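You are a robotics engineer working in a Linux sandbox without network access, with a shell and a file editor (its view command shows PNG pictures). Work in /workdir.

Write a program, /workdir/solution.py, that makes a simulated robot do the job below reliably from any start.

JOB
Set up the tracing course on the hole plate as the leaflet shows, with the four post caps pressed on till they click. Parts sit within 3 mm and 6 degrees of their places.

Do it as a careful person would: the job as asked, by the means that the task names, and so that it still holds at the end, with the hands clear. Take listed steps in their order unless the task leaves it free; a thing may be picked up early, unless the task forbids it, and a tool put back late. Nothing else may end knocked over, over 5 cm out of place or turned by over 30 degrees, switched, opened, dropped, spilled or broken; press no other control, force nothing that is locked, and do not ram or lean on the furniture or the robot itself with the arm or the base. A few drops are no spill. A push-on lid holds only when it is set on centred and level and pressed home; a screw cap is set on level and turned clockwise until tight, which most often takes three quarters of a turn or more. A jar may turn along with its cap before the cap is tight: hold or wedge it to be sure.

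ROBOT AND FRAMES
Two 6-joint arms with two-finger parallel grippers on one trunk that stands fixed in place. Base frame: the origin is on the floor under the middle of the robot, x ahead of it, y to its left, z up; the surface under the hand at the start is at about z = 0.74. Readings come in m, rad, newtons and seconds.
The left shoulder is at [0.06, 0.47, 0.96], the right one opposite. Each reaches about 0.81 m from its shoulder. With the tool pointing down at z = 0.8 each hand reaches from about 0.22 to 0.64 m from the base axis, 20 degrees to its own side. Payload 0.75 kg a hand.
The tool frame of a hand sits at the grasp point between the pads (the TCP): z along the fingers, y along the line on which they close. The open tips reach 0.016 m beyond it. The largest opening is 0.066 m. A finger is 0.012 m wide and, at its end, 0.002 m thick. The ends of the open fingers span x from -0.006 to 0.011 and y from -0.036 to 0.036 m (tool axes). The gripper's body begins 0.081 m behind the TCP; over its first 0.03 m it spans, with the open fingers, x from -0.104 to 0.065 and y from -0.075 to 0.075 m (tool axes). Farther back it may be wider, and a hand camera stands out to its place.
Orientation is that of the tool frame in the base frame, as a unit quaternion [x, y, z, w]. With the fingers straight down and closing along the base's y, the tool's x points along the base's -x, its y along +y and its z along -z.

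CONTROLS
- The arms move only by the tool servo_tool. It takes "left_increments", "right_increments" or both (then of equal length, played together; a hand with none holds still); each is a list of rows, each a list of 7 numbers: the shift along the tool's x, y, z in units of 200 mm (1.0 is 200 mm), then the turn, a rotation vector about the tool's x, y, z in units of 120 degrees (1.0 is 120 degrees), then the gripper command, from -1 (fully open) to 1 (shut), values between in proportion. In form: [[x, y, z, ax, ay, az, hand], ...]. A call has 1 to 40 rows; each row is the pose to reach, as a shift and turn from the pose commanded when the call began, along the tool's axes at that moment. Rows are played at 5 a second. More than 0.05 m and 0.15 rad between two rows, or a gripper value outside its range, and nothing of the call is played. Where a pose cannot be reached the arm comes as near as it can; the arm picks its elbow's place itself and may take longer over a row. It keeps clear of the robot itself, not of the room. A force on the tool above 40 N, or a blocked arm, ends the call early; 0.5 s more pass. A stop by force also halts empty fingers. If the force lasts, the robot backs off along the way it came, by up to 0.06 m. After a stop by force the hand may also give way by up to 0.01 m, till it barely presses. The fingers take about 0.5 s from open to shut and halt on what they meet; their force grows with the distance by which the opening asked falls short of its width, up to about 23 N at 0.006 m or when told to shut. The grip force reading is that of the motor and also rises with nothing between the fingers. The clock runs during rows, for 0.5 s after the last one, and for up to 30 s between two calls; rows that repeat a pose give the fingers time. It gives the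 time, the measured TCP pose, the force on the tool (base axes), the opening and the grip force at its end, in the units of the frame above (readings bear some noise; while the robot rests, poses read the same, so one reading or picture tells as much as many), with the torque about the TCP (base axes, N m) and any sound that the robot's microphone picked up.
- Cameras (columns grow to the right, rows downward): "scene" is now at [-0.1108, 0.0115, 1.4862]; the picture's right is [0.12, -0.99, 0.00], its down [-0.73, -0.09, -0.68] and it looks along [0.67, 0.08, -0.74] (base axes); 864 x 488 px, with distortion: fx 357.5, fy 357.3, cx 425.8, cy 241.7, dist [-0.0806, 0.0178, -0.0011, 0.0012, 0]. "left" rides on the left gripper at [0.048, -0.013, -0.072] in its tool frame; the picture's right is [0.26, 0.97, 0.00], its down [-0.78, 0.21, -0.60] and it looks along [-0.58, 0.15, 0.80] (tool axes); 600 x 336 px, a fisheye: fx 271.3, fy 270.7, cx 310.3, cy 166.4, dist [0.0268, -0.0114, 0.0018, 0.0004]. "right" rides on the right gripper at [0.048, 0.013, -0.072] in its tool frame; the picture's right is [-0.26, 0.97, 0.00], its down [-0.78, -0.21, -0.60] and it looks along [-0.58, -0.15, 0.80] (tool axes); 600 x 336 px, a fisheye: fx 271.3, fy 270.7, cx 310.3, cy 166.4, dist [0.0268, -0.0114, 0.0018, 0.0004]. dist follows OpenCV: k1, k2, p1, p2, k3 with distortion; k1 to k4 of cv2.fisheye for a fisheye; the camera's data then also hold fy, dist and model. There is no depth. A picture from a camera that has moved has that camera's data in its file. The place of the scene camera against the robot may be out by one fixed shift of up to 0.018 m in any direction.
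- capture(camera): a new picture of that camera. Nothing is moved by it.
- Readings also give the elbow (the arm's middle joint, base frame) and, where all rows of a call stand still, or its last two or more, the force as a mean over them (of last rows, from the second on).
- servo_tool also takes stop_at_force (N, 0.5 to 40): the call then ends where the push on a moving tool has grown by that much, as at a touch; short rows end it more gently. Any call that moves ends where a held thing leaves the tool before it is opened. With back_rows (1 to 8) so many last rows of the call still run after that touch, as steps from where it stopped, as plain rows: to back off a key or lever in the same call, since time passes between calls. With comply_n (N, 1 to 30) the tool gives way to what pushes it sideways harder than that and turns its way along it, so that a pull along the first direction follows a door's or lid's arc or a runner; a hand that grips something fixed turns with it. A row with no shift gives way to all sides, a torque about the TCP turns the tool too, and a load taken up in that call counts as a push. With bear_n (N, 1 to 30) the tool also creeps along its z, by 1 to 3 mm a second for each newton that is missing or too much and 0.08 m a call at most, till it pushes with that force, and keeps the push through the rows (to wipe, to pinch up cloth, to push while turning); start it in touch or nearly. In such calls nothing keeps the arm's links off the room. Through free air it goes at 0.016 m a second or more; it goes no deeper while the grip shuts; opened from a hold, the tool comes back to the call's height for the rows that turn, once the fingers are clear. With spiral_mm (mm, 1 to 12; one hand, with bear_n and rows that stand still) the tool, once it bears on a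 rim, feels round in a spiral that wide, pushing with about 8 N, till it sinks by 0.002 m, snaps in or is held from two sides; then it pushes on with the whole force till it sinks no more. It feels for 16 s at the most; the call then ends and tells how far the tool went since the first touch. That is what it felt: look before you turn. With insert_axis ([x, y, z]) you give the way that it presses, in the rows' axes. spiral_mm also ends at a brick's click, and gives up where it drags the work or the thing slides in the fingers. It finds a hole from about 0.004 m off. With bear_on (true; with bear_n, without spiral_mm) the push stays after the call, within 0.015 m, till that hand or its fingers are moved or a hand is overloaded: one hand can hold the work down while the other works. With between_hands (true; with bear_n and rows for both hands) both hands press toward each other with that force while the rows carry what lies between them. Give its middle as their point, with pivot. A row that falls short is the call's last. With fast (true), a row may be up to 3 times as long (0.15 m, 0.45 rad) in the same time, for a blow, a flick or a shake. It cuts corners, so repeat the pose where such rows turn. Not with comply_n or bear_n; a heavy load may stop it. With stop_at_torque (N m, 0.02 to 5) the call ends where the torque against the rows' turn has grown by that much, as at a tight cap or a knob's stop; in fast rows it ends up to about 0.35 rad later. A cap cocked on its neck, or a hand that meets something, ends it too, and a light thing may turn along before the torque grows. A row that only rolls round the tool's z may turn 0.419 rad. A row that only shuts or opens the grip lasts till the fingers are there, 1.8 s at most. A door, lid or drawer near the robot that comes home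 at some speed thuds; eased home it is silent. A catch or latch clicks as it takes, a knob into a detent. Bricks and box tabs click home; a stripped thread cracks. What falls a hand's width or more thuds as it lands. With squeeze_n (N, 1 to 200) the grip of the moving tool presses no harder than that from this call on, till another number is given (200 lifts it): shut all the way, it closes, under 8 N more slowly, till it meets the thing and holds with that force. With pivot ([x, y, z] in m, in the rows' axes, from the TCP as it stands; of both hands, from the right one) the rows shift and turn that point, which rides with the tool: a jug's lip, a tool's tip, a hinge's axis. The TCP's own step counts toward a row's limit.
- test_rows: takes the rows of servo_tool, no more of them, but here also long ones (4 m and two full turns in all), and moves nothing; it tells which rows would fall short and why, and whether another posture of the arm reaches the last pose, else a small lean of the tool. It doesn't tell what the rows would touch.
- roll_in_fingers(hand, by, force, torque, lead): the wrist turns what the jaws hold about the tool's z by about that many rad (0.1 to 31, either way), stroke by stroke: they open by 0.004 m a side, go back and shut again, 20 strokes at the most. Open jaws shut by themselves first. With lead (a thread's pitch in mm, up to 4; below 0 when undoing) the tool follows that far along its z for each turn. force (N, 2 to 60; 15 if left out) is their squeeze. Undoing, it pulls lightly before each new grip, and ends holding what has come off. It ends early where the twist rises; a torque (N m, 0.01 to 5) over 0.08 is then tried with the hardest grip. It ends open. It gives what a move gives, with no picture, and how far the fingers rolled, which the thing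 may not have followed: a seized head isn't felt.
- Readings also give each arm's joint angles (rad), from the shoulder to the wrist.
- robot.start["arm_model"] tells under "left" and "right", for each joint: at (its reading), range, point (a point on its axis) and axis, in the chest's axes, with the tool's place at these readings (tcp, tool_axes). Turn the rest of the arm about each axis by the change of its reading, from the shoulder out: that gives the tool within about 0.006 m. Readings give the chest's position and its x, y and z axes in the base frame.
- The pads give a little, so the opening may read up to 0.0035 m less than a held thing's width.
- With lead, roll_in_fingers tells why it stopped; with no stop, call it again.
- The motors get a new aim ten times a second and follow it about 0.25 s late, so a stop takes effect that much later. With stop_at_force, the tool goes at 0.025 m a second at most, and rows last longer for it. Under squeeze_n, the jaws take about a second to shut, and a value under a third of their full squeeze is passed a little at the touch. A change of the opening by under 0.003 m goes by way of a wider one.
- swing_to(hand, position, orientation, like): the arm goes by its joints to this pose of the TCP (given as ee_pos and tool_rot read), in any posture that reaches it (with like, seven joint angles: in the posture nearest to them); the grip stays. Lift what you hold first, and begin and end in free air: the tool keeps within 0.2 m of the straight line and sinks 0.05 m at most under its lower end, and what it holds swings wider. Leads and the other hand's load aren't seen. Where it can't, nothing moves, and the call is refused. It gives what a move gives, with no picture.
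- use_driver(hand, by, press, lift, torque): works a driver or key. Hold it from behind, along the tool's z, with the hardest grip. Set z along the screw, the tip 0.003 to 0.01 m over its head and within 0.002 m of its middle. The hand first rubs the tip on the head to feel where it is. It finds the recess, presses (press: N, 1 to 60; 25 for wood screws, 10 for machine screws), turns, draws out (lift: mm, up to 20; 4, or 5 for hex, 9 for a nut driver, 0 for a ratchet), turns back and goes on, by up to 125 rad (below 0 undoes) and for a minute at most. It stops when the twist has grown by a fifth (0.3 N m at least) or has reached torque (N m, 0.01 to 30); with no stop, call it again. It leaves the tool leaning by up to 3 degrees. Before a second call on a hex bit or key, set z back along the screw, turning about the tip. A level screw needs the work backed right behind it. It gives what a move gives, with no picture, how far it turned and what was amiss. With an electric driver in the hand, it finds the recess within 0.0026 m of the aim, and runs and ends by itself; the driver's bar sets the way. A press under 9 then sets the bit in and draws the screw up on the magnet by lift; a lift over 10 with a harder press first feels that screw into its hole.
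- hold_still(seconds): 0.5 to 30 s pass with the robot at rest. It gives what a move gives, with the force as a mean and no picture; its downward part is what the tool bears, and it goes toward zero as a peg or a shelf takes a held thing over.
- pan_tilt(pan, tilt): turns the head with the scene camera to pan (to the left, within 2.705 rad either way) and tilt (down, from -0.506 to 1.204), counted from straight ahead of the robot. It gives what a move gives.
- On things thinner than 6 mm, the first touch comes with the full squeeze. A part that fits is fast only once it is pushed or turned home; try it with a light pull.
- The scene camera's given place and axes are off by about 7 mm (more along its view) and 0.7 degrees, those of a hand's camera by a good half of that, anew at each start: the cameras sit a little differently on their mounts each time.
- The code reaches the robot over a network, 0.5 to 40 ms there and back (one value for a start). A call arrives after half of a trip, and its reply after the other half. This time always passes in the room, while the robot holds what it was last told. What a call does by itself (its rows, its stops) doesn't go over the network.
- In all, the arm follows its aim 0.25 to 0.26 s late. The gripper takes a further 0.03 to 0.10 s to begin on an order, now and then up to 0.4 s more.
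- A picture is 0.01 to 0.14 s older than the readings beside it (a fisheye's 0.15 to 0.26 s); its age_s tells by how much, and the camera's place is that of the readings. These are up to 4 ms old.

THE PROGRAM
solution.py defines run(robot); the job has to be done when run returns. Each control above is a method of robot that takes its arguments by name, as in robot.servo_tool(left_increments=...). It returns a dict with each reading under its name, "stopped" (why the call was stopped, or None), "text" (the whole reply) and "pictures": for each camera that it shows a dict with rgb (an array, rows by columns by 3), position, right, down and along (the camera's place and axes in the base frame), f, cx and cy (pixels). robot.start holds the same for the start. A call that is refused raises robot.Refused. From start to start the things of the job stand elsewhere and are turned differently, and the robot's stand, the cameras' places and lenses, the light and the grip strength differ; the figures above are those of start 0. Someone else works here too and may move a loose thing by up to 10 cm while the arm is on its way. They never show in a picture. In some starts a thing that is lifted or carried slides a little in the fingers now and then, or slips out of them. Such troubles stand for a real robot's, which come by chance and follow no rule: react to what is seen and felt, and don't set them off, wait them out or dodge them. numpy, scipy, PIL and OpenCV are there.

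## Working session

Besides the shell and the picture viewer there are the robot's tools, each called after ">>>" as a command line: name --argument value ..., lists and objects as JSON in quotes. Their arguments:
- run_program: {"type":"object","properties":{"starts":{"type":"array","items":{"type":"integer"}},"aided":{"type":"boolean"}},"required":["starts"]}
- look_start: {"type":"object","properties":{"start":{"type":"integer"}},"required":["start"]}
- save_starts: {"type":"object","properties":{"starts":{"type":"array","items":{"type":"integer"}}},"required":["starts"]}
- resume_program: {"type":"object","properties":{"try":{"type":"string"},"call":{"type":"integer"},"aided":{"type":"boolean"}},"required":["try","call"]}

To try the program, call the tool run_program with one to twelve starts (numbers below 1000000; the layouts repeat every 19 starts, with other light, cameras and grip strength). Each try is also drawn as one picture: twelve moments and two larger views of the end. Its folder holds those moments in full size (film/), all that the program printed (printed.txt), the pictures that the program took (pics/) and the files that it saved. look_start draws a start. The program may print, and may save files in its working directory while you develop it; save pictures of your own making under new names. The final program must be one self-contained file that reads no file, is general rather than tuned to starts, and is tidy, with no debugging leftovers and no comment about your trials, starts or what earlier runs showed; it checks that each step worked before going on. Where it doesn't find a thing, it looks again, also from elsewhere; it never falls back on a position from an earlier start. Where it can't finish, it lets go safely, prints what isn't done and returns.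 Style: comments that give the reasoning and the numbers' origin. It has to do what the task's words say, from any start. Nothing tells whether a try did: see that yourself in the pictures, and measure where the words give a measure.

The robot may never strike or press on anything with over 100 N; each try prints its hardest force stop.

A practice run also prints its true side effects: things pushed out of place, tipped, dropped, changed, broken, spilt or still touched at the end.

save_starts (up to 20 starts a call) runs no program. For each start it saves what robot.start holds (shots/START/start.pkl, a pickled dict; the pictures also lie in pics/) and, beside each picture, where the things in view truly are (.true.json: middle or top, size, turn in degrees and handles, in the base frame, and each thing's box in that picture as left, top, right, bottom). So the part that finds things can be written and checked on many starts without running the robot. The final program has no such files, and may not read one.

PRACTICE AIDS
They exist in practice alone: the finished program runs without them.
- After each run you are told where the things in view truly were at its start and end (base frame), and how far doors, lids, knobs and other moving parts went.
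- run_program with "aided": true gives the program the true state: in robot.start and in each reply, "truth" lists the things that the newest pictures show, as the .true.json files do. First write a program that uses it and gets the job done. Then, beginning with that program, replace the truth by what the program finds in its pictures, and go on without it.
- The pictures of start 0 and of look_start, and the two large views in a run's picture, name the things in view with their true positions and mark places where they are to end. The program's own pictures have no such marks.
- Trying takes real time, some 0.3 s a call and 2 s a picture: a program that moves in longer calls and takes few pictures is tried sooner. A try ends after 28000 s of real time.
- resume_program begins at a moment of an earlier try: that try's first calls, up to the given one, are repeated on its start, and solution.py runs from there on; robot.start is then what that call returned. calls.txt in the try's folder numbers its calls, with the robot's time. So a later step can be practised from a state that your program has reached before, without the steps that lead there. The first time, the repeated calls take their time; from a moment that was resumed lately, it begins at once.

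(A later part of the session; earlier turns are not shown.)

```bash
cd /workdir/dev; cat src/40_arm.py src/45_calib.py
```

```text
# ---------------------------------------------------------------- one arm

OPEN = 0.066
COMPLIANCE = np.array([0.36, 0.27, 0.1, 0.5, 0.5, 0.5]) * DEG       # of each joint, per N m


class Mishap(Exception):
    """Something is not as it was believed to be; the bench has to be looked over again."""


def gravity_load(side, q):
    """Torque of the arm's own weight on each joint (N m), for links of about 0.8 kg."""
    elbow, wrist, axes, tool = joint_frames(side, q)
    base = shoulder(side)
    weights = np.array([0.7 * elbow + 0.3 * base, 0.55 * wrist + 0.45 * elbow, (wrist + tool.p) / 2])
    force = -9.81 * np.outer([0.8, 0.75, 0.85], UP)
    return np.array([axes[j] @ np.cross(weights[first:] - pivot, force[first:]).sum(axis=0) for j, (first, pivot)
                     in enumerate([(0, base), (0, base), (1, elbow), (2, wrist), (2, wrist), (2, wrist)])])


class Calibration:
    """What lies between an arm's motor readings and the true place of its tool and camera."""

    # Joint zeros (the tool is 2 to 6 degrees from its reading), the camera's shift and turn on
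    # its mount (4 mm, 0.4 degrees), and the give of shoulder, elbow and wrist per N m of load.
    SPREAD = np.r_[np.array([1.5, 1.0, 1.0, 3, 3, 3]) * DEG, [4 * MM] * 3, [0.4 * DEG] * 3,
                   np.array([0.05, 0.15, 0.3]) * DEG]

    def __init__(self, side, x=None):
        self.side = side
        self.x = np.zeros(len(self.SPREAD)) if x is None else x
        s = SIDES[side]
        axes = np.array([[-0.26 * s, 0.97, 0], [-0.78, -0.21 * s, -0.6], [-0.58, -0.15 * s, 0.8]]).T
        self.mount = Pose([0.048, 0.013 * s, -0.072], Rotation.from_matrix(axes).as_matrix()).nudged(self.x[6:12])

    def bend(self, load):
        """True minus read joint angles."""
        give = self.x[[12, 12, 13, 14, 14, 14]]
        return self.x[:6] + give * (load - [0, 8.0, 3.5, 0, 0, 0])

    def tool(self, q, load=None):
        return forward(self.side, q + self.bend(gravity_load(self.side, q) if load is None else load))

    def motors(self, pose):
        """The readings at which the tool truly has this pose, or None."""
        q = inverse(self.side, pose)
        return None if q is None else q - self.bend(gravity_load(self.side, q))


class Arm:
    def __init__(self, robot, side):
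        self.robot, self.side = robot, side
        self.cal = Calibration(side)
        self.opening = OPEN                 # the opening last asked for
        self.trim = np.zeros((2, 6))        # learnt extra lag of each joint, going down and going up
        self.way = np.zeros(6)              # the direction in which each joint was last driven
        self.load = np.zeros((0, 3))        # points on what the hand holds, in the tool's frame
        self.parked = False
        self.white = None
        self.take(robot.start)
        self.commanded = self.read_pose()

    def read_pose(self):
        return Pose(self.reply[self.side + '_ee_pos'],
                    Rotation.from_quat(self.reply[self.side + '_tool_rot']).as_matrix())

    def take(self, reply):
        """Notes a reply. Joint angles come in steps of 1 mrad, so the finer TCP reading refines them."""
        self.reply = reply
        q = np.delete(reply[self.side + '_joint angles'], 2)
        read, model = self.read_pose(), forward(self.side, q)
        weight = 1 / np.repeat([0.12 * MM, 0.0008], 3)
        system = np.vstack([jacobian(self.side, q) * weight[:, None], np.eye(6) / 0.0005])
        gap = np.r_[read.p - model.p, vec_of(read.R @ model.R.T)] * weight
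        self.q = q + np.linalg.lstsq(system, np.r_[gap, np.zeros(6)], rcond=None)[0]

    @property
    def tool(self):
        return self.cal.tool(self.q)

    @property
    def gap(self):
        return self.reply[self.side + '_opening']

    def lag(self, q, way):
        """Reading minus command of joints that are driven in the direction way (0: left at rest).

        The joints sag and have friction, both growing with their load; the figures were measured
        by stepping each joint to and fro, and trim follows what differs on the day.
        """
        load = gravity_load(self.side, q)
        sag = np.array([0, 0.165 * load[1], 0.1 * load[2], 0, 0.25 + 0.6 * load[4], 0]) * DEG
        friction = np.array([0.22, 0.11 * load[1], 0.19 * load[2], 0.1, 0.12, 0.3]) * DEG
        up, down = sag - friction + self.trim[1], sag + friction + self.trim[0]
        return np.where(way > 0, up, np.where(way < 0, down, (up + down) / 2))

    def drive(self, poses, opening=None, **options):
        """Plays commanded poses as rows. A stop by force or a lost load raises Mishap."""
        self.opening = self.opening if opening is None else opening
        grip = float(np.clip(1 - 2 * self.opening / OPEN, -1, 1))
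        for first in range(0, len(poses), 40):
            steps = [self.commanded.inv() * pose for pose in poses[first:first + 40]]
            rows = [[*map(float, step.p / 0.2), *map(float, vec_of(step.R) / (120 * DEG)), grip] for step in steps]
            self.take(self.robot.servo_tool(**{self.side + '_increments': rows}, **options))
            self.commanded = poses[first:first + 40][-1]
            if self.reply['stopped']:
                self.commanded = self.read_pose()
                raise Mishap(f"the {self.side} arm was stopped: {self.reply['stopped']}")

    def follow(self, joints, push=0.0, **options):
        """Drives through these motor angles, each command led by the lag its joint will have.

        With push (N) the commands are also led by what the joints give when the tool presses
        down that hard; a command that only lies lower would make the tool skid outwards.
        """
        poses, last, at = [], self.commanded, self.q
        for q in joints:
            self.way = np.where(np.abs(q - at) > 0.04 * DEG, np.sign(q - at), 0)
            at = np.where(self.way != 0, q, at)
            command = q - self.lag(q, self.way) - COMPLIANCE * jacobian(self.side, q)[2] * push
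            pose = forward(self.side, np.clip(command, JOINT_LOW + 0.002, JOINT_HIGH - 0.002))
            step = last.inv() * pose
            count = int(max(np.linalg.norm(step.p) / 0.048, np.linalg.norm(vec_of(step.R)) / 0.145)) + 1
            poses += [last.towards(pose, (k + 1) / count) for k in range(count)]
            last = pose
        self.drive(poses, **options)

    def motors(self, pose):
        return self.cal.motors(within_reach(self.side, pose))

    def line(self, goal, step=0.03, **options):
        """Moves the tool straight to a true pose."""
        start = self.tool
        count = int(max(np.linalg.norm(goal.p - start.p) / step,
                        np.linalg.norm(vec_of(start.R.T @ goal.R)) / 0.1)) + 1
        self.follow([self.motors(start.towards(goal, (k + 1) / count)) for k in range(count)], **options)

    def settle(self, goal, level=0.8 * MM, height=1.2 * MM, tries=4, step=0.012):
        """Goes to a pose in free air till it is this near. What the joints miss goes into their lag."""
        for _ in range(tries):
            self.line(goal, step)
            miss = np.clip(self.q - self.motors(goal), -0.5 * DEG, 0.5 * DEG)
            for j in np.nonzero(self.way)[0]:
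                self.trim[int(self.way[j] > 0), j] += 0.6 * miss[j]
            self.trim = np.clip(self.trim, -1.2 * DEG, 1.2 * DEG)
            off = self.tool.p - goal.p
            if np.hypot(*off[:2]) < level and abs(off[2]) < height:
                break

    def lowest(self, tool):
        return tool.to_world(np.r_[hand_skin(self.gap), self.load])[:, 2].min()

    def raised(self, tool, height):
        """The pose, lifted till hand and load are above that height."""
        return tool.shifted(max(0.0, height - self.lowest(tool)) * UP)

    def backed_off(self, tool, height):
        """The pose, drawn back along the fingers till hand and load are above that height."""
        return tool.shifted(max(0.0, height - self.lowest(tool)) * tool.R[:, 2] / tool.R[2, 2])

    def travel(self, goal, height, opening=None):
        """Rises to that height and goes by the joints to the goal, or as near above it as that allows."""
        self.parked = False
        if self.lowest(self.tool) < height - 8 * MM:
            self.line(self.raised(self.tool, height), 0.02)
        start, end = self.q, self.motors(self.raised(goal, height))
        count = int(np.max(np.abs(end - start) / [0.06, 0.06, 0.08, 0.12, 0.12, 0.12])) + 1
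        joints = [start + (end - start) * (k + 1) / count for k in range(count)]
        for q in joints:
            while self.lowest(forward(self.side, q + self.cal.x[:6])) < height - 5 * MM:
                q[1] -= 0.005
        self.follow(joints, opening=opening)

    def swing(self, goal):
        """A move by the robot's own planner; it also pins the commanded pose down anew."""
        q = self.motors(goal)
        self.way = np.sign(q - self.q)
        q = q - self.lag(q, self.way)
        pose = forward(self.side, q)
        self.take(self.robot.swing_to(hand=self.side, position=pose.p.tolist(), like=np.insert(q, 2, 0).tolist(),
                                      orientation=Rotation.from_matrix(pose.R).as_quat().tolist()))
        self.commanded = self.read_pose() if self.reply['stopped'] else pose

    def park(self, height):
        """Out of the other arm's way and of the head camera's view."""
        if not self.parked:
            home = Pose([0.33, -0.48 * SIDES[self.side], 1.03], tool_axes(0, 0))
            if self.tool.p[2] < 0.95:
                self.travel(home.shifted(-0.02 * UP), height)
            self.swing(home)
            self.parked = True

    def set_opening(self, opening):
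        self.drive([self.commanded], opening)

    def look(self):
        """A picture from the hand, fingers masked out. It is up to 0.26 s old, so the arm rests first."""
        self.take(self.robot.hold_still(seconds=0.5))
        picture = self.robot.capture(camera=self.side)['pictures'][self.side]
        if self.white is None:
            self.white = white_of(picture)
        view = View(picture, self.tool * self.cal.mount, self.white)
        view.free[cv2.dilate(paint(view, fingers(self.gap), self.tool), disc(4)) > 0] = 0
        return view
# ---------------------------------------------------------------- calibration on the plate

def calibrate(arms, plate, sightings):
    """Fits both arms' calibrations and the plate's place to all holes seen; returns the plate.

    A sighting is (side, motor angles, camera pose in the plate's frame). Play in the gears leaves about
    0.1 degrees per joint unexplained, so each picture counts as one camera pose that good.
    """
    size = len(Calibration.SPREAD)
    sides = list(arms)
    loads = [gravity_load(side, q) for side, q, _ in sightings]
    error = np.repeat([0.45 * MM, 0.12 * DEG], 3)

    def unpack(x):
        cals = {side: Calibration(side, x[k * size:(k + 1) * size] * Calibration.SPREAD)
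                for k, side in enumerate(sides)}
        return cals, plate.nudged(np.r_[x[-3:-1] * 0.05, 0, 0, 0, x[-1] * 0.1])

    def residuals(x):
        cals, moved = unpack(x)
        parts = [x]
        for (side, q, camera), load in zip(sightings, loads):
            model, seen = cals[side].tool(q, load) * cals[side].mount, moved * camera
            parts.append(np.r_[model.p - seen.p, cv2.Rodrigues(model.R @ seen.R.T)[0].ravel()] / error)
        return np.concatenate(parts)

    start = np.r_[np.concatenate([arms[side].cal.x / Calibration.SPREAD for side in sides]), 0, 0, 0]
    cals, plate = unpack(least_squares(residuals, start, loss='soft_l1', f_scale=2.5, max_nfev=15).x)
    for side in sides:
        arms[side].cal = cals[side]
    return plate
```

```bash
cd /workdir/dev; cat src/50_shapes.py src/52_parts.py
```

```text
# ---------------------------------------------------------------- shapes

class Shape:
    """A solid made of convex pieces, each given by its corners."""

    def __init__(self, pieces):
        self.pieces = pieces
        self.hulls = [ConvexHull(piece) for piece in pieces]
        faces = [np.unique(hull.equations.round(6), axis=0) for hull in self.hulls]
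        self.faces = np.concatenate(faces)
        self.first_faces = np.cumsum([0] + [len(some) for some in faces[:-1]])

    def skin(self, spacing):
        """Points about this far apart along all edges."""
        points = [np.concatenate(self.pieces)]
        for hull in self.hulls:
            ends = hull.points[np.concatenate([hull.simplices[:, pair] for pair in ([0, 1], [1, 2], [0, 2])])]
            shares = np.linspace(0, 1, int(2 * np.ptp(hull.points, axis=0).max() / spacing) + 2)[:, None, None]
            points.append((ends[:, 0] * (1 - shares) + ends[:, 1] * shares).reshape(-1, 3))
        points = np.concatenate(points)
        return points[np.unique(np.round(points / spacing), axis=0, return_index=True)[1]]

    def distance(self, points):
        """A lower bound of each point's distance from the solid; negative inside."""
        heights = points @ self.faces[:, :3].T + self.faces[:, 3]
        return np.maximum.reduceat(heights, self.first_faces, axis=1).min(axis=1)

    def hides(self, points, eye):
        """Whether the solid stands between each point and the eye."""
        here = points @ self.faces[:, :3].T + self.faces[:, 3] + 0.08 * MM
        rise = (eye - points) @ self.faces[:, :3].T + 1e-12
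        enters = np.maximum.reduceat(np.where(rise < 0, -here / rise, 0), self.first_faces, axis=1)
        leaves = np.minimum.reduceat(np.where(rise > 0, -here / rise, 1), self.first_faces, axis=1)
        return (np.maximum(enters, 0) < leaves).any(axis=1)


def lathe(*profiles, count=24):
    """Convex pieces of a round part, each from a profile of (radius, height) pairs in mm."""
    angles = np.linspace(0, 2 * np.pi, count, endpoint=False)
    return [np.concatenate([np.c_[r * np.cos(angles), r * np.sin(angles), np.full(count, z)] for r, z in profile]) * MM
            for profile in profiles]


def ball_profile(radius, height, count=9):
    return [(radius * np.sin(a), height - radius * np.cos(a)) for a in np.linspace(0.2, np.pi - 0.2, count)]


def slab(length, width, bottom, top, corner):
    """A box with rounded upright edges, in mm."""
    rim = [(sx * (length / 2 - corner + corner * np.cos(a)), sy * (width / 2 - corner + corner * np.sin(a)))
           for sx in (-1, 1) for sy in (-1, 1) for a in np.linspace(0, np.pi / 2, 4)]
    return np.array([(x, y, z) for x, y in rim for z in (bottom, top)]) * MM


def sections(*levels):
    """The corners of a convex piece given by rectangles (x range, y range, z) in mm."""
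    return np.array([(a, b, z) for x, y, z in levels for a in x for b in y]) * MM


# The hand in the tool's frame, from pictures that the other hand took of it.
FINGER = [sections(((0.3, 7.7), (0, 1.5), 15.4), ((-15, 14.5), (2.8, 19.5), -22)),
          sections(((-15, 18), (3, 25), -21), ((-19, 23), (3.5, 32), -29), ((-27, 28), (5, 31), -52),
                   ((-19, 19), (7, 30), -75))]
HAND_BODY = [sections(((-24, 24), (-78, 78), -73), ((-24, 24), (-78, 78), -102)),                   # rail
             sections(((20, 60), (-26, 26), -66), ((20, 65), (-26, 26), -94)),                      # camera
             sections(((-104, -85), (-27, 27), -91), ((-111, -36), (-27, 27), -114), ((-95, -36), (-27, 27), -137)),
             sections(((-40, 30), (-28, 28), -86), ((-40, 30), (-28, 28), -230))]                   # wrist


def fingers(gap):
    return [(piece + [0, gap / 2, 0]) * [1, sign, 1] for piece in FINGER for sign in (-1, 1)]


def paint(view, pieces, pose):
    """The pixels that these convex pieces cover."""
    mask = np.zeros(view.grey.shape, np.uint8)
    for piece in pieces:
        corners = pose.to_world(piece)
        if view.pose.to_local(corners)[:, 2].max() > 0:
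            hull = cv2.convexHull(np.clip(view.project(corners), -2000, 2000).astype(np.float32))
            cv2.fillConvexPoly(mask, np.round(hull * 16).astype(np.int32), 1, shift=4)
    return mask


def outline(view, shape, pose, spacing=3.0):
    """Points (part frame) some pixels apart along a shape's visible edges, their pixels and outward normals."""
    eye = pose.to_local(view.pose.p)
    points, tangents = [], []
    for piece in shape.pieces:
        along = unit(piece.mean(axis=0) - eye)
        across = unit(np.cross(along, [0.3, 0.5, 0.81]))
        ahead = (piece - eye) @ np.c_[across, np.cross(along, across), along]
        flat = (ahead[:, :2] / np.maximum(ahead[:, 2:], 1e-3) * view.focal[0]).astype(np.float32)
        ring = cv2.convexHull(flat, returnPoints=False).ravel()
        ring = np.r_[ring, ring[0]]
        marks = np.r_[0, np.cumsum(np.linalg.norm(np.diff(flat[ring], axis=0), axis=1))]
        at = np.arange(spacing / 2, min(marks[-1], 3000), spacing)
        edge = np.searchsorted(marks, at) - 1
        share = ((at - marks[edge]) / (marks[edge + 1] - marks[edge]))[:, None]
        first, second = piece[ring[edge]], piece[ring[edge + 1]]
        points.append(first * (1 - share) + second * share)
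        tangents.append(unit(second - first))
    points, tangents = np.concatenate(points), np.concatenate(tangents)
    visible = ~shape.hides(points, eye)
    points, tangents = points[visible], tangents[visible]
    pixels = view.project(pose.to_world(points))
    run = unit(view.project(pose.to_world(points + 0.1 * MM * tangents)) - pixels)
    return points, pixels, np.c_[run[:, 1], -run[:, 0]]


# ---------------------------------------------------------------- the parts and the leaflet
# Sizes are in mm and were measured on close-up pictures. A part's frame has its origin in the
# middle of its underside, z up and, for a contour, x along the bar.

class Kind:
    """One sort of part. It has its colour up to the height tinted, most of it about the height middle."""

    def __init__(self, name, family, pieces, colour, tinted, middle, width, grips):
        self.name, self.family, self.colour = name, family, colour
        self.tinted, self.middle, self.width = tinted * MM, middle * MM, width * MM
        self.grips = np.array(grips) * MM       # heights at which the pads may hold it, best first
        self.shape = Shape(pieces)
        self.skin = self.shape.skin(4 * MM)
        self.height = self.skin[:, 2].max()
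        self.pegged = family in ('pin', 'post')
        # In a hole the peg does not show.
        self.seated_shape = Shape(pieces[1:]) if self.pegged else self.shape


def pin(name, colour, tinted, middle, *head):
    body = [(9.3, 14), (9.9, 14.6), (9.9, 27.4), (9.3, 28)]
    return Kind(name, 'pin', lathe(PEG_PROFILE, body, *head), colour, tinted, middle, 20, (23, 25.5, 21, 27.5))


def contour(name, colour, half_wire):
    """A bar with a hole near each end and a 5 mm wire, symmetric about the middle, on two collars."""
    path = np.array(half_wire + [(-x, z) for x, z in half_wire[-2::-1]])
    knots = [lathe(ball_profile(2.5, z, 4), count=8)[0] + [x * MM, 0, 0] for x, z in path]
    marks = [lathe(profile, count=16)[0] + [side * x * MM, 0, 0] for side in (-1, 1)
             for x, profile in ((60, [(4.5, 8), (4.5, 8.05)]), (35.5, [(4.3, 8), (4.3, 10)]))]
    wire = [np.concatenate(pair) for pair in zip(knots, knots[1:])]
    return Kind(name, 'contour', [slab(142, 22, 0, 8, 7)] + marks + wire, colour, 8.02, 4, 22, (5.5, 7.5))


PEG = 14 * MM               # length of the 8 mm peg under each pin and post
PEG_PROFILE = [(3, 0), (4, 1), (4, 14)]
START_CONE = pin('start cone', 'green', 58, 27, [(9, 28), (0.6, 58)])
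FINISH_CONE = pin('finish cone', 'red', 58, 27, [(9, 28), (0.6, 58)])
BALL = pin('gauge ball', 'black', 28.1, 19, [(3, 28), (3, 47)], ball_profile(10, 56))
TEACH = pin('teach point', 'brass', 70, 26, [(3.9, 28), (3.9, 53), (0.3, 70)])
POST = Kind('post', 'post', lathe(PEG_PROFILE, [(8.4, 14), (9, 14.6), (9, 43.4), (8.4, 44)],
                                  [(4, 44), (4, 69.5), (3.2, 71.3), (2, 72)]), 'polished steel', 72, 32, 18, (33, 38, 27))
ZIGZAG = contour('zigzag contour', 'black', [(35.5, 10), (35.5, 52), (32, 58), (15, 32), (0, 62)])
WAVE = contour('wave contour', 'blue', [(35.5, 10), (35, 32), (30, 52), (22, 59.5), (13, 50), (0, 33)])
ARCH = contour('arch contour', 'red', [(35.5, 10), (35.5, 35), (32, 50), (24, 61), (13, 67.5), (0, 69.5)])
RING = Kind('ring', 'ring', lathe([(9.9, 0), (9.9, 8)], [(4.5, 8), (4.5, 8.05)]), 'steel', 8.02, 4, 20, (7.8,))
CAP = Kind('cap', 'cap', lathe([(8.9, 0), (8.9, 14), (6.5, 18)]), 'orange', 18, 9, 18, (10, 12, 14))

STEM_TOP = 58 * MM          # of a post above the plate; its shoulder is at 30 mm


class Step:
    """One part's place: its holes and the height of its underside above the plate."""

    def __init__(self, kind, holes, height):
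        self.kind, self.holes, self.height = kind, holes.split(), height * MM
        self.name = f"{kind.name} at {'-'.join(self.holes)}"
        self.sink = PEG if kind.pegged else STEM_TOP - self.height      # from the first touch to its seat


# The leaflet in its order. Like parts that follow each other are in one of its pictures.
COURSE = [Step(START_CONE, 'A2', -14), Step(FINISH_CONE, 'F3', -14), Step(BALL, 'D3', -14), Step(TEACH, 'C2', -14),
          *[Step(POST, hole, -14) for hole in ('B1', 'E1', 'B4', 'E4')],
          Step(ZIGZAG, 'B4 E4', 30), Step(WAVE, 'B1 E1', 30), Step(ARCH, 'B1 B4', 38),
          *[Step(RING, hole, 38) for hole in ('E1', 'E4')],
          *[Step(CAP, hole, 47) for hole in ('B1', 'E1', 'B4', 'E4')]]

PLATE_SIZE = np.array([0.25, 0.18])
BOARD_SIZE = np.array([0.25, 0.21])
BOARD = Shape([slab(*BOARD_SIZE / MM, -22, 0, 5)])


class Part:
    def __init__(self, kind, pose):
        self.kind, self.pose = kind, pose
        self.step = None            # the step of the leaflet that it has been put in place for

    @property
    def middle(self):
        return self.pose.to_world(self.kind.middle * UP)


def shape_at(kind, pose):
    """What shows of a part at this pose."""
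    in_hole = abs(pose.p[2] - (DECK_Z - PEG)) < 4 * MM and pose.R[2, 2] > 0.9
    return kind.seated_shape if in_hole else kind.shape
```

```bash
cd /workdir/dev; cat src/55_fit.py src/60_bench.py src/65_plan.py
```

```text
# ---------------------------------------------------------------- fitting a shape to pictures

def edge_strength(view, pixels, normals):
    """Relative change of colour per pixel across a line with these normals."""
    change = sample(view.slope_x, pixels) * normals[..., :1] + sample(view.slope_y, pixels) * normals[..., 1:]
    return np.sqrt(np.sum(change ** 2, axis=-1))


def find_edges(view, pixels, normals, reach):
    """For each point of an outline: how far out along its normal the edge lies, and a weight."""
    steps = np.linspace(-reach, reach, int(8 * reach) + 1)
    strength = edge_strength(view, pixels[:, None] + steps[:, None] * normals[:, None], normals[:, None])
    is_peak = (strength[:, 1:-1] >= strength[:, :-2]) & (strength[:, 1:-1] > strength[:, 2:])
    merit = is_peak * np.sqrt(strength[:, 1:-1]) * np.exp(-(steps[1:-1] / reach) ** 2)
    best, rows = merit.argmax(axis=1) + 1, np.arange(len(pixels))
    before, peak, after = (strength[rows, best + k] for k in (-1, 0, 1))
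    finer = np.clip(0.5 * (after - before) / np.maximum(2 * peak - before - after, 1e-9), -0.5, 0.5)
    weight = (merit.max(axis=1) > 0) * peak ** 2 / (peak ** 2 + 0.03 ** 2)
    return steps[best] + finer * (steps[1] - steps[0]), weight


def fit_shape(views, shape, start, spread, reaches=(4, 3, 2, 1.5)):
    """Moves a shape onto its edges in the views; returns its pose and the share of its outline found.

    spread gives the uncertainty of start: three shifts and three turns along the part's own axes.
    """
    x, found = np.zeros(6), 0.0

    def place(values):
        return start * Pose().nudged(values * spread)

    for reach in reaches:
        slopes, gaps, weights = [], [], []
        for view in views:
            points, pixels, normals = outline(view, shape, place(x))
            seen = view.shows(pixels)
            points, pixels, normals = points[seen], pixels[seen], normals[seen]
            gap, weight = find_edges(view, pixels, normals, reach)
            moved = [view.project(place(x + 0.01 * e).to_world(points)) - pixels for e in np.eye(6)]
            slopes.append(np.sum(np.array(moved) * normals, axis=2).T / 0.01)
            gaps.append(gap)
            weights.append(weight)
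        slope, gap, weight = map(np.concatenate, (slopes, gaps, weights))
        if len(gap) < 6:
            return start, 0.0
        step = np.zeros(6)
        for width in (reach, reach / 2, reach / 4, reach / 4):
            trust = weight / (1 + ((gap - slope @ step) / width) ** 2) ** 2 / 0.8 ** 2
            step = np.linalg.solve((slope.T * trust) @ slope + np.eye(6), (slope.T * trust) @ gap - x)
        x = x + step
        found = np.mean(weight * (np.abs(gap - slope @ step) < 0.8))
    return place(x), found


def likeness(view, kind, pose, shifts):
    """How well (0 to 1) a part fits a picture at each of these shifts, and the share of it that is in view.

    Half of the score is for edges along its outline, half for its colour inside and not outside.
    """
    size = view.focal[0] * kind.width / np.linalg.norm(pose.p - view.pose.p)
    points, _, normals = outline(view, shape_at(kind, pose), pose, max(2.0, size / 6))
    pixels = view.project(pose.to_world(points)[None] + shifts[:, None])
    seen = view.shows(pixels)
    strength = edge_strength(view, pixels, normals[None])
    sharp = strength / (strength + 0.04)
    edges = np.sum(seen * sharp, axis=1) / (seen.sum(axis=1) + 3)
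    tinted = seen & (points[:, 2] <= kind.tinted)
    inside, outside = (sample(view.colour(kind.colour), pixels + normals * step * max(1.5, size / 12)) for step in (-1, 1))
    # Steel looks like the table and the plate, so in front of those only its edges speak for it.
    colour = inside * (1 - (1 - sharp if 'steel' in kind.colour else 0.8) * outside)
    return (edges + np.sum(tinted * colour, axis=1) / (tinted.sum(axis=1) + 3)) / 2, seen.mean(axis=1)


# ---------------------------------------------------------------- the bench and the room on it

# What stands 8 mm proud of the boards, in a board's frame (x away from the robot): the blocks
# under the contours and the pegs for the rings on one, the pegs for the caps on the other.
CONTOUR_RACK = np.array([(x + along, y + across, 8) for x in (-21, 34, 89) for y in (-42, 42)
                         for along in range(-16, 17, 4) for across in (-4, 4)]
                        + [(-88 + a, y + b, 8) for y in (-35, 35) for a in (-2, 2) for b in (-2, 2)]) * MM
CAP_RACK = np.array([(-80 + a, y + b, 8) for y in (-75, -25, 25, 75) for a in (-2, 2) for b in (-2, 2)]) * MM


def on_deck(decks, points, margin=0.0):
    """Whether points lie over the plate or a board; a deck is (pose, size)."""
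    over = np.zeros(np.shape(points)[:-1], bool)
    for pose, size in decks:
        over |= np.all(np.abs(pose.to_local(points)[..., :2]) < size / 2 + margin, axis=-1)
    return over


class Bench:
    """Where everything is, as far as we know."""

    def __init__(self, plate):
        self.plate, self.boards = plate, []
        self.front = np.inf             # x of the table's front edge
        self.back = np.inf              # x of the foot of the leaflet, at the least
        self.racks = np.zeros((0, 3))
        self.parts = []

    @property
    def decks(self):
        return [(self.plate, PLATE_SIZE)] + [(board, BOARD_SIZE) for board in self.boards]

    def complete(self):
        """Adds what follows from the parts' places: which rack is on which board, and the free depth."""
        caps = np.array([part.pose.p for part in self.parts if part.kind in (POST, CAP)]).reshape(-1, 3)
        self.racks = self.racks[:0]
        for board in self.boards:
            has_caps = on_deck([(board, BOARD_SIZE)], caps).any()
            self.racks = np.r_[self.racks, board.to_world(CAP_RACK if has_caps else CONTOUR_RACK)]
        depths = [pose.p[0] + np.abs(pose.R[0, :2]) @ size / 2 for pose, size in self.decks]
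        self.back = max(depths + [part.middle[0] + 0.02 for part in self.parts])

    def place(self, step):
        """The pose that a step of the leaflet asks for."""
        holes = np.array([HOLES[name] for name in step.holes])
        return self.plate * Pose(holes.mean(axis=0) + step.height * UP, rot_z(heading(holes[-1] - holes[0])))

    def on_plate(self, pose):
        return bool(on_deck(self.decks[:1], pose.p)) and pose.p[2] > DECK_Z - PEG - 4 * MM

    def move_plate(self, plate):
        """The plate was seen elsewhere; what stands on it has gone along."""
        plate = Pose([*plate.p[:2], DECK_Z], rot_z(heading(plate.R[:, 0])))
        change = plate * self.plate.inv()
        for part in self.parts:
            if self.on_plate(part.pose):
                part.pose = change * part.pose
        self.plate = plate

    def points(self, without=None):
        """Points all over everything that stands on the table and the decks."""
        return np.concatenate([self.racks, self.plate.to_world(NAME_BAR)]
                              + [part.pose.to_world(part.kind.skin) for part in self.parts if part is not without])

    def safe_height(self):
        """Above this nothing is in the way; a contour on its board, the tallest loose thing, ends at 0.842."""
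        return max(0.842, self.points()[:, 2].max()) + 0.018

    def ground(self, points, margin=0.0):
        return np.where(on_deck(self.decks, points, margin), DECK_Z, TABLE_Z)


FINGER_SHAPE, BODY_SHAPE = Shape(FINGER), Shape(HAND_BODY)
FINGER_SKIN, BODY_SKIN = FINGER_SHAPE.skin(6 * MM), BODY_SHAPE.skin(15 * MM)


def hand_skin(gap):
    return np.concatenate([BODY_SKIN] + [(FINGER_SKIN + [0, gap / 2, 0]) * [1, sign, 1] for sign in (-1, 1)])


def tightness(bench, points, tool, gap):
    """How near the hand comes to the points or the ground: 0 with room to spare, inf if it may touch.

    The fingers are placed by sight to about a millimetre, and the body's outline is known to
    about 3 mm; the cost is 1 at twice that. Only the fingertips may skim the ground.
    """
    local = tool.to_local(points)
    local = local[(np.abs(local[:, 1]) < 0.1) & (np.abs(local[:, 0] + 0.025) < 0.11) & (local[:, 2] < 0.03)]
    folded = np.c_[local[:, 0], np.abs(local[:, 1]) - gap / 2, local[:, 2]]
    hand = tool.to_world(hand_skin(gap))
    above = hand[:, 2] - bench.ground(hand, 3 * MM)
    body = hand[:len(BODY_SKIN)]
    finger_room = FINGER_SHAPE.distance(folded[np.abs(folded[:, 0]) < 0.045]).min(initial=1) / MM
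    body_room = min(BODY_SHAPE.distance(local[local[:, 2] < -0.05]).min(initial=1), above[:len(body)].min(),
                    np.min(bench.back + 0.6 * (body[:, 2] - TABLE_Z) - body[:, 0])) / (3 * MM)  # the leaflet leans back
    if finger_room < 0.7 or body_room < 0.5 or above.min() < 0.6 * MM:
        return np.inf
    return np.exp(0.9 * (2 - finger_room)) + np.exp(1.2 * (2 - body_room))


# ---------------------------------------------------------------- planning grips and ways

PAD = np.array([3.5, 0, 9.5]) * MM      # middle of the pads in the tool's frame
LEG_COST = 3.0                          # of one pick and place, on the scale of the costs below


def strain(cal, tool):
    """How awkward a pose is for an arm; inf where it cannot be held and moved about with care.

    A nearly straight elbow or wrist turns small steps of the tool into big ones of the joints.
    """
    q = inverse(cal.side, tool)
    if q is None:
        return np.inf
    q = q - cal.x[:6]
    if not (-0.3 < q[1] < 1.213 and q[2] > 0.52 and abs(q[3]) < 1.9 and 0.25 < q[4] < 2.1 and abs(q[5]) < 2.9):
        return np.inf
    return 0.15 * q[3] ** 2 + 0.08 * q[5] ** 2 + 5 * max(0.75 - q[2], 0) ** 2 + np.exp((q[1] - 1.2) / 0.02)


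def grips_of(kind):
    """The ways to hold a part, as (cost, the tool's pose in the part's frame).

    The jaws always close along the part's y; the hand may be tilted about that line. Some tilt
    shows the camera the part's lower end, and much tilt reaches farther or stands up a lying part.
    """
    is_bar = kind.family == 'contour'
    tilts = np.r_[np.arange(-130, 131, 10), 55, 52.5, 47.5, 45, -45, 35, 25, 15, 5] if not is_bar else np.arange(-30, 51, 5)
    liked = 20 if kind.pegged else 10
    grips = []
    for tilt in tilts:
        axes = tool_axes(0, tilt * DEG)
        for rank, height in enumerate(kind.grips):
            for along in (0, -10, 10, -20, 20, -30, 30) if is_bar else (0,):
                cost = min(((tilt - liked) / 45) ** 2, 1.5) + 0.12 * rank + (along / 40) ** 2
                grips.append((cost, Pose([along * MM, 0, height] - axes @ PAD, axes)))
    return grips


def is_upright(pose):
    return pose.R[2, 2] > 0.9


class Station:
    """A pose at which a part may be picked up or put down, and how each arm can hold it there."""

    def __init__(self, planner, pose, risk=0.0):
        self.planner, self.pose, self.risk = planner, pose, risk
        self.tried = {}
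        kind = planner.kind
        self.points = np.r_[planner.points, pose.to_world(kind.skin)]
        self.points = self.points[np.linalg.norm(self.points - pose.p, axis=1) < 0.26]
        if kind.family == 'contour':
            self.spins = [0, np.pi]
        elif abs(pose.R[2, 2]) > 0.9:
            self.spins = np.arange(0, 360, 10) * DEG
        else:       # lying: the jaws close level
            self.spins = heading(pose.R[2]) + np.array([0, np.pi])

    def hold(self, side, number):
        """The cheapest way for an arm to use this grip here: (cost, spun pose of the part, opening)."""
        if (side, number) not in self.tried:
            planner, best = self.planner, (np.inf, None, None)
            grip = planner.grips[number][1]
            spun = [self.pose * Pose(R=rot_z(spin)) for spin in self.spins]
            costs = [strain(planner.cals[side], pose * grip) if (pose.R @ grip.R)[2, 2] < -0.6 else np.inf for pose in spun]
            for k in np.argsort(costs):
                if costs[k] >= best[0] - 0.15:
                    break
                for wider, dislike in ((14 * MM, 0), (9 * MM, 0.3)):
                    opening = planner.kind.width + wider
                    cost = costs[k] + dislike + self.crowding(side, spun[k] * grip, opening)
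                    if cost < best[0]:
                        best = (cost, spun[k], opening)
                    if cost < costs[k] + 0.4:
                        break
            self.tried[side, number] = best
        return self.tried[side, number]

    def crowding(self, side, tool, opening):
        """Cost of coming straight down to the tool's pose; inf if the hand would touch anything."""
        worst = 0.0
        for rise in (0, 0.015, 0.035, 0.06):
            if worst < np.inf:
                worst = max(worst, tightness(self.planner.bench, self.points, within_reach(side, tool.shifted(rise * UP)), opening))
        return worst


class Leg:
    """One pick and place. source and target are the part's poses, spun so that the grip fits both."""

    def __init__(self, cost, side=None, grip=None, source=None, target=None, openings=None):
        self.cost, self.side, self.grip = cost, side, grip
        self.source, self.target, self.openings = source, target, openings


class Planner:
    """Finds how a part gets to a pose: in one go, or put down on the way for another arm or grip."""

    def __init__(self, bench, cals, part):
        self.bench, self.cals, self.part, self.kind = bench, cals, part, part.kind
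        self.points = bench.points(without=part)
        self.grips = sorted(grips_of(part.kind), key=lambda grip: grip[0])

    def leg(self, source, target, limit=np.inf):
        best = Leg(np.inf)
        for number, (cost, grip) in enumerate(self.grips):
            cost += LEG_COST + target.risk
            if cost >= min(best.cost - 0.1, limit):
                break
            for side in self.cals:
                first, second = (target, source) if (side, number) in target.tried else (source, target)
                if cost + first.hold(side, number)[0] < best.cost:
                    second.hold(side, number)
                    pick, put = source.hold(side, number), target.hold(side, number)
                    if cost + pick[0] + put[0] < best.cost:
                        best = Leg(cost + pick[0] + put[0], side, grip, pick[1], put[1], (pick[2], put[2]))
        return best

    def room_at(self, pose):
        """Level distance between the part at this pose and the nearest other thing."""
        skin = pose.to_world(self.kind.skin)[:, :2]
        return cKDTree(skin).query(self.points[:, :2])[0].min()

    def stops(self):
        """Free places to put the part down on the way, each with the risk of doing so."""
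        bench, kind = self.bench, self.kind
        if kind.pegged:
            taken = {name for step in COURSE for name in step.holes}
            spots = [Pose(hole - PEG * UP) for name, hole in HOLES.items() if name not in taken]
        elif kind.family == 'contour':
            spots = []
        else:       # between the holes
            spots = [Pose(spot) for spot in level_grid((-0.08, 0.1), (-0.04, 0.06), 0, 0.04).reshape(-1, 3)]
        stops = [(bench.plate * spot, 0.0) for spot in spots]
        table = level_grid((bench.front + 0.035, 0.5), (-0.24, 0.241), TABLE_Z, 0.02).reshape(-1, 3)
        if kind.family == 'contour':
            poses = [Pose(spot, rot_z(yaw * DEG)) for spot in table for yaw in (90, 70, 110, 50, 130, 25, 155, 0)]
        else:
            poses = [] if kind.pegged else [Pose(spot) for spot in table]
            if not is_upright(self.part.pose):      # laid down again the other way round
                poses += [pose for spot in table for pose in resting_poses(kind, spot, TABLE_Z, True)[:24:3]]
        spread = []
        for pose in sorted(poses, key=lambda pose: abs(pose.p[1] - bench.plate.p[1] / 2) + abs(pose.p[0] - 0.33)):
            skin = pose.to_world(kind.skin[::5])
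            if (skin[:, 0].min() > bench.front + 0.015 and not on_deck(bench.decks, skin, 0.014).any()
                    and all(np.linalg.norm(pose.p - other.p) > 0.05 or np.trace(pose.R.T @ other.R) < 2.95 for other in spread)):
                spread.append(pose)
        stops += [(pose, 0.3 if is_upright(pose) else 1.5) for pose in spread[:40]]
        rooms = [self.room_at(pose) for pose, _ in stops]
        return [Station(self, pose, risk + np.exp(-room / 0.012)) for (pose, risk), room in zip(stops, rooms) if room > 0.01]

    def route(self, goal, most=3):
        """The cheapest legs to the goal, or None."""
        source, target = Station(self, self.part.pose), Station(self, goal)
        best = [self.leg(source, target)]

        def total(legs):
            return sum(leg.cost for leg in legs)

        if most > 1 and total(best) > 2 * LEG_COST + 0.5:
            stops = self.stops()
            firsts = [self.leg(source, stop, total(best) - LEG_COST) for stop in stops]
            for stop, first in sorted(zip(stops, firsts), key=lambda entry: entry[1].cost):
                if first.cost + LEG_COST < total(best):
                    best = min(best, [first, self.leg(stop, target, total(best) - first.cost)], key=total)
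            if most > 2 and total(best) == np.inf:
                lasts = [self.leg(stop, target) for stop in stops]
                pairs = sorted(((first.cost + last.cost + other.risk, k, n) for k, first in enumerate(firsts)
                                for n, (last, other) in enumerate(zip(lasts, stops)) if k != n), key=lambda pair: pair[0])
                for least, k, n in pairs:
                    if least + LEG_COST + 1 >= total(best):
                        break
                    best = min(best, [firsts[k], self.leg(stops[k], stops[n]), lasts[n]], key=total)
        return best if total(best) < np.inf else None
```

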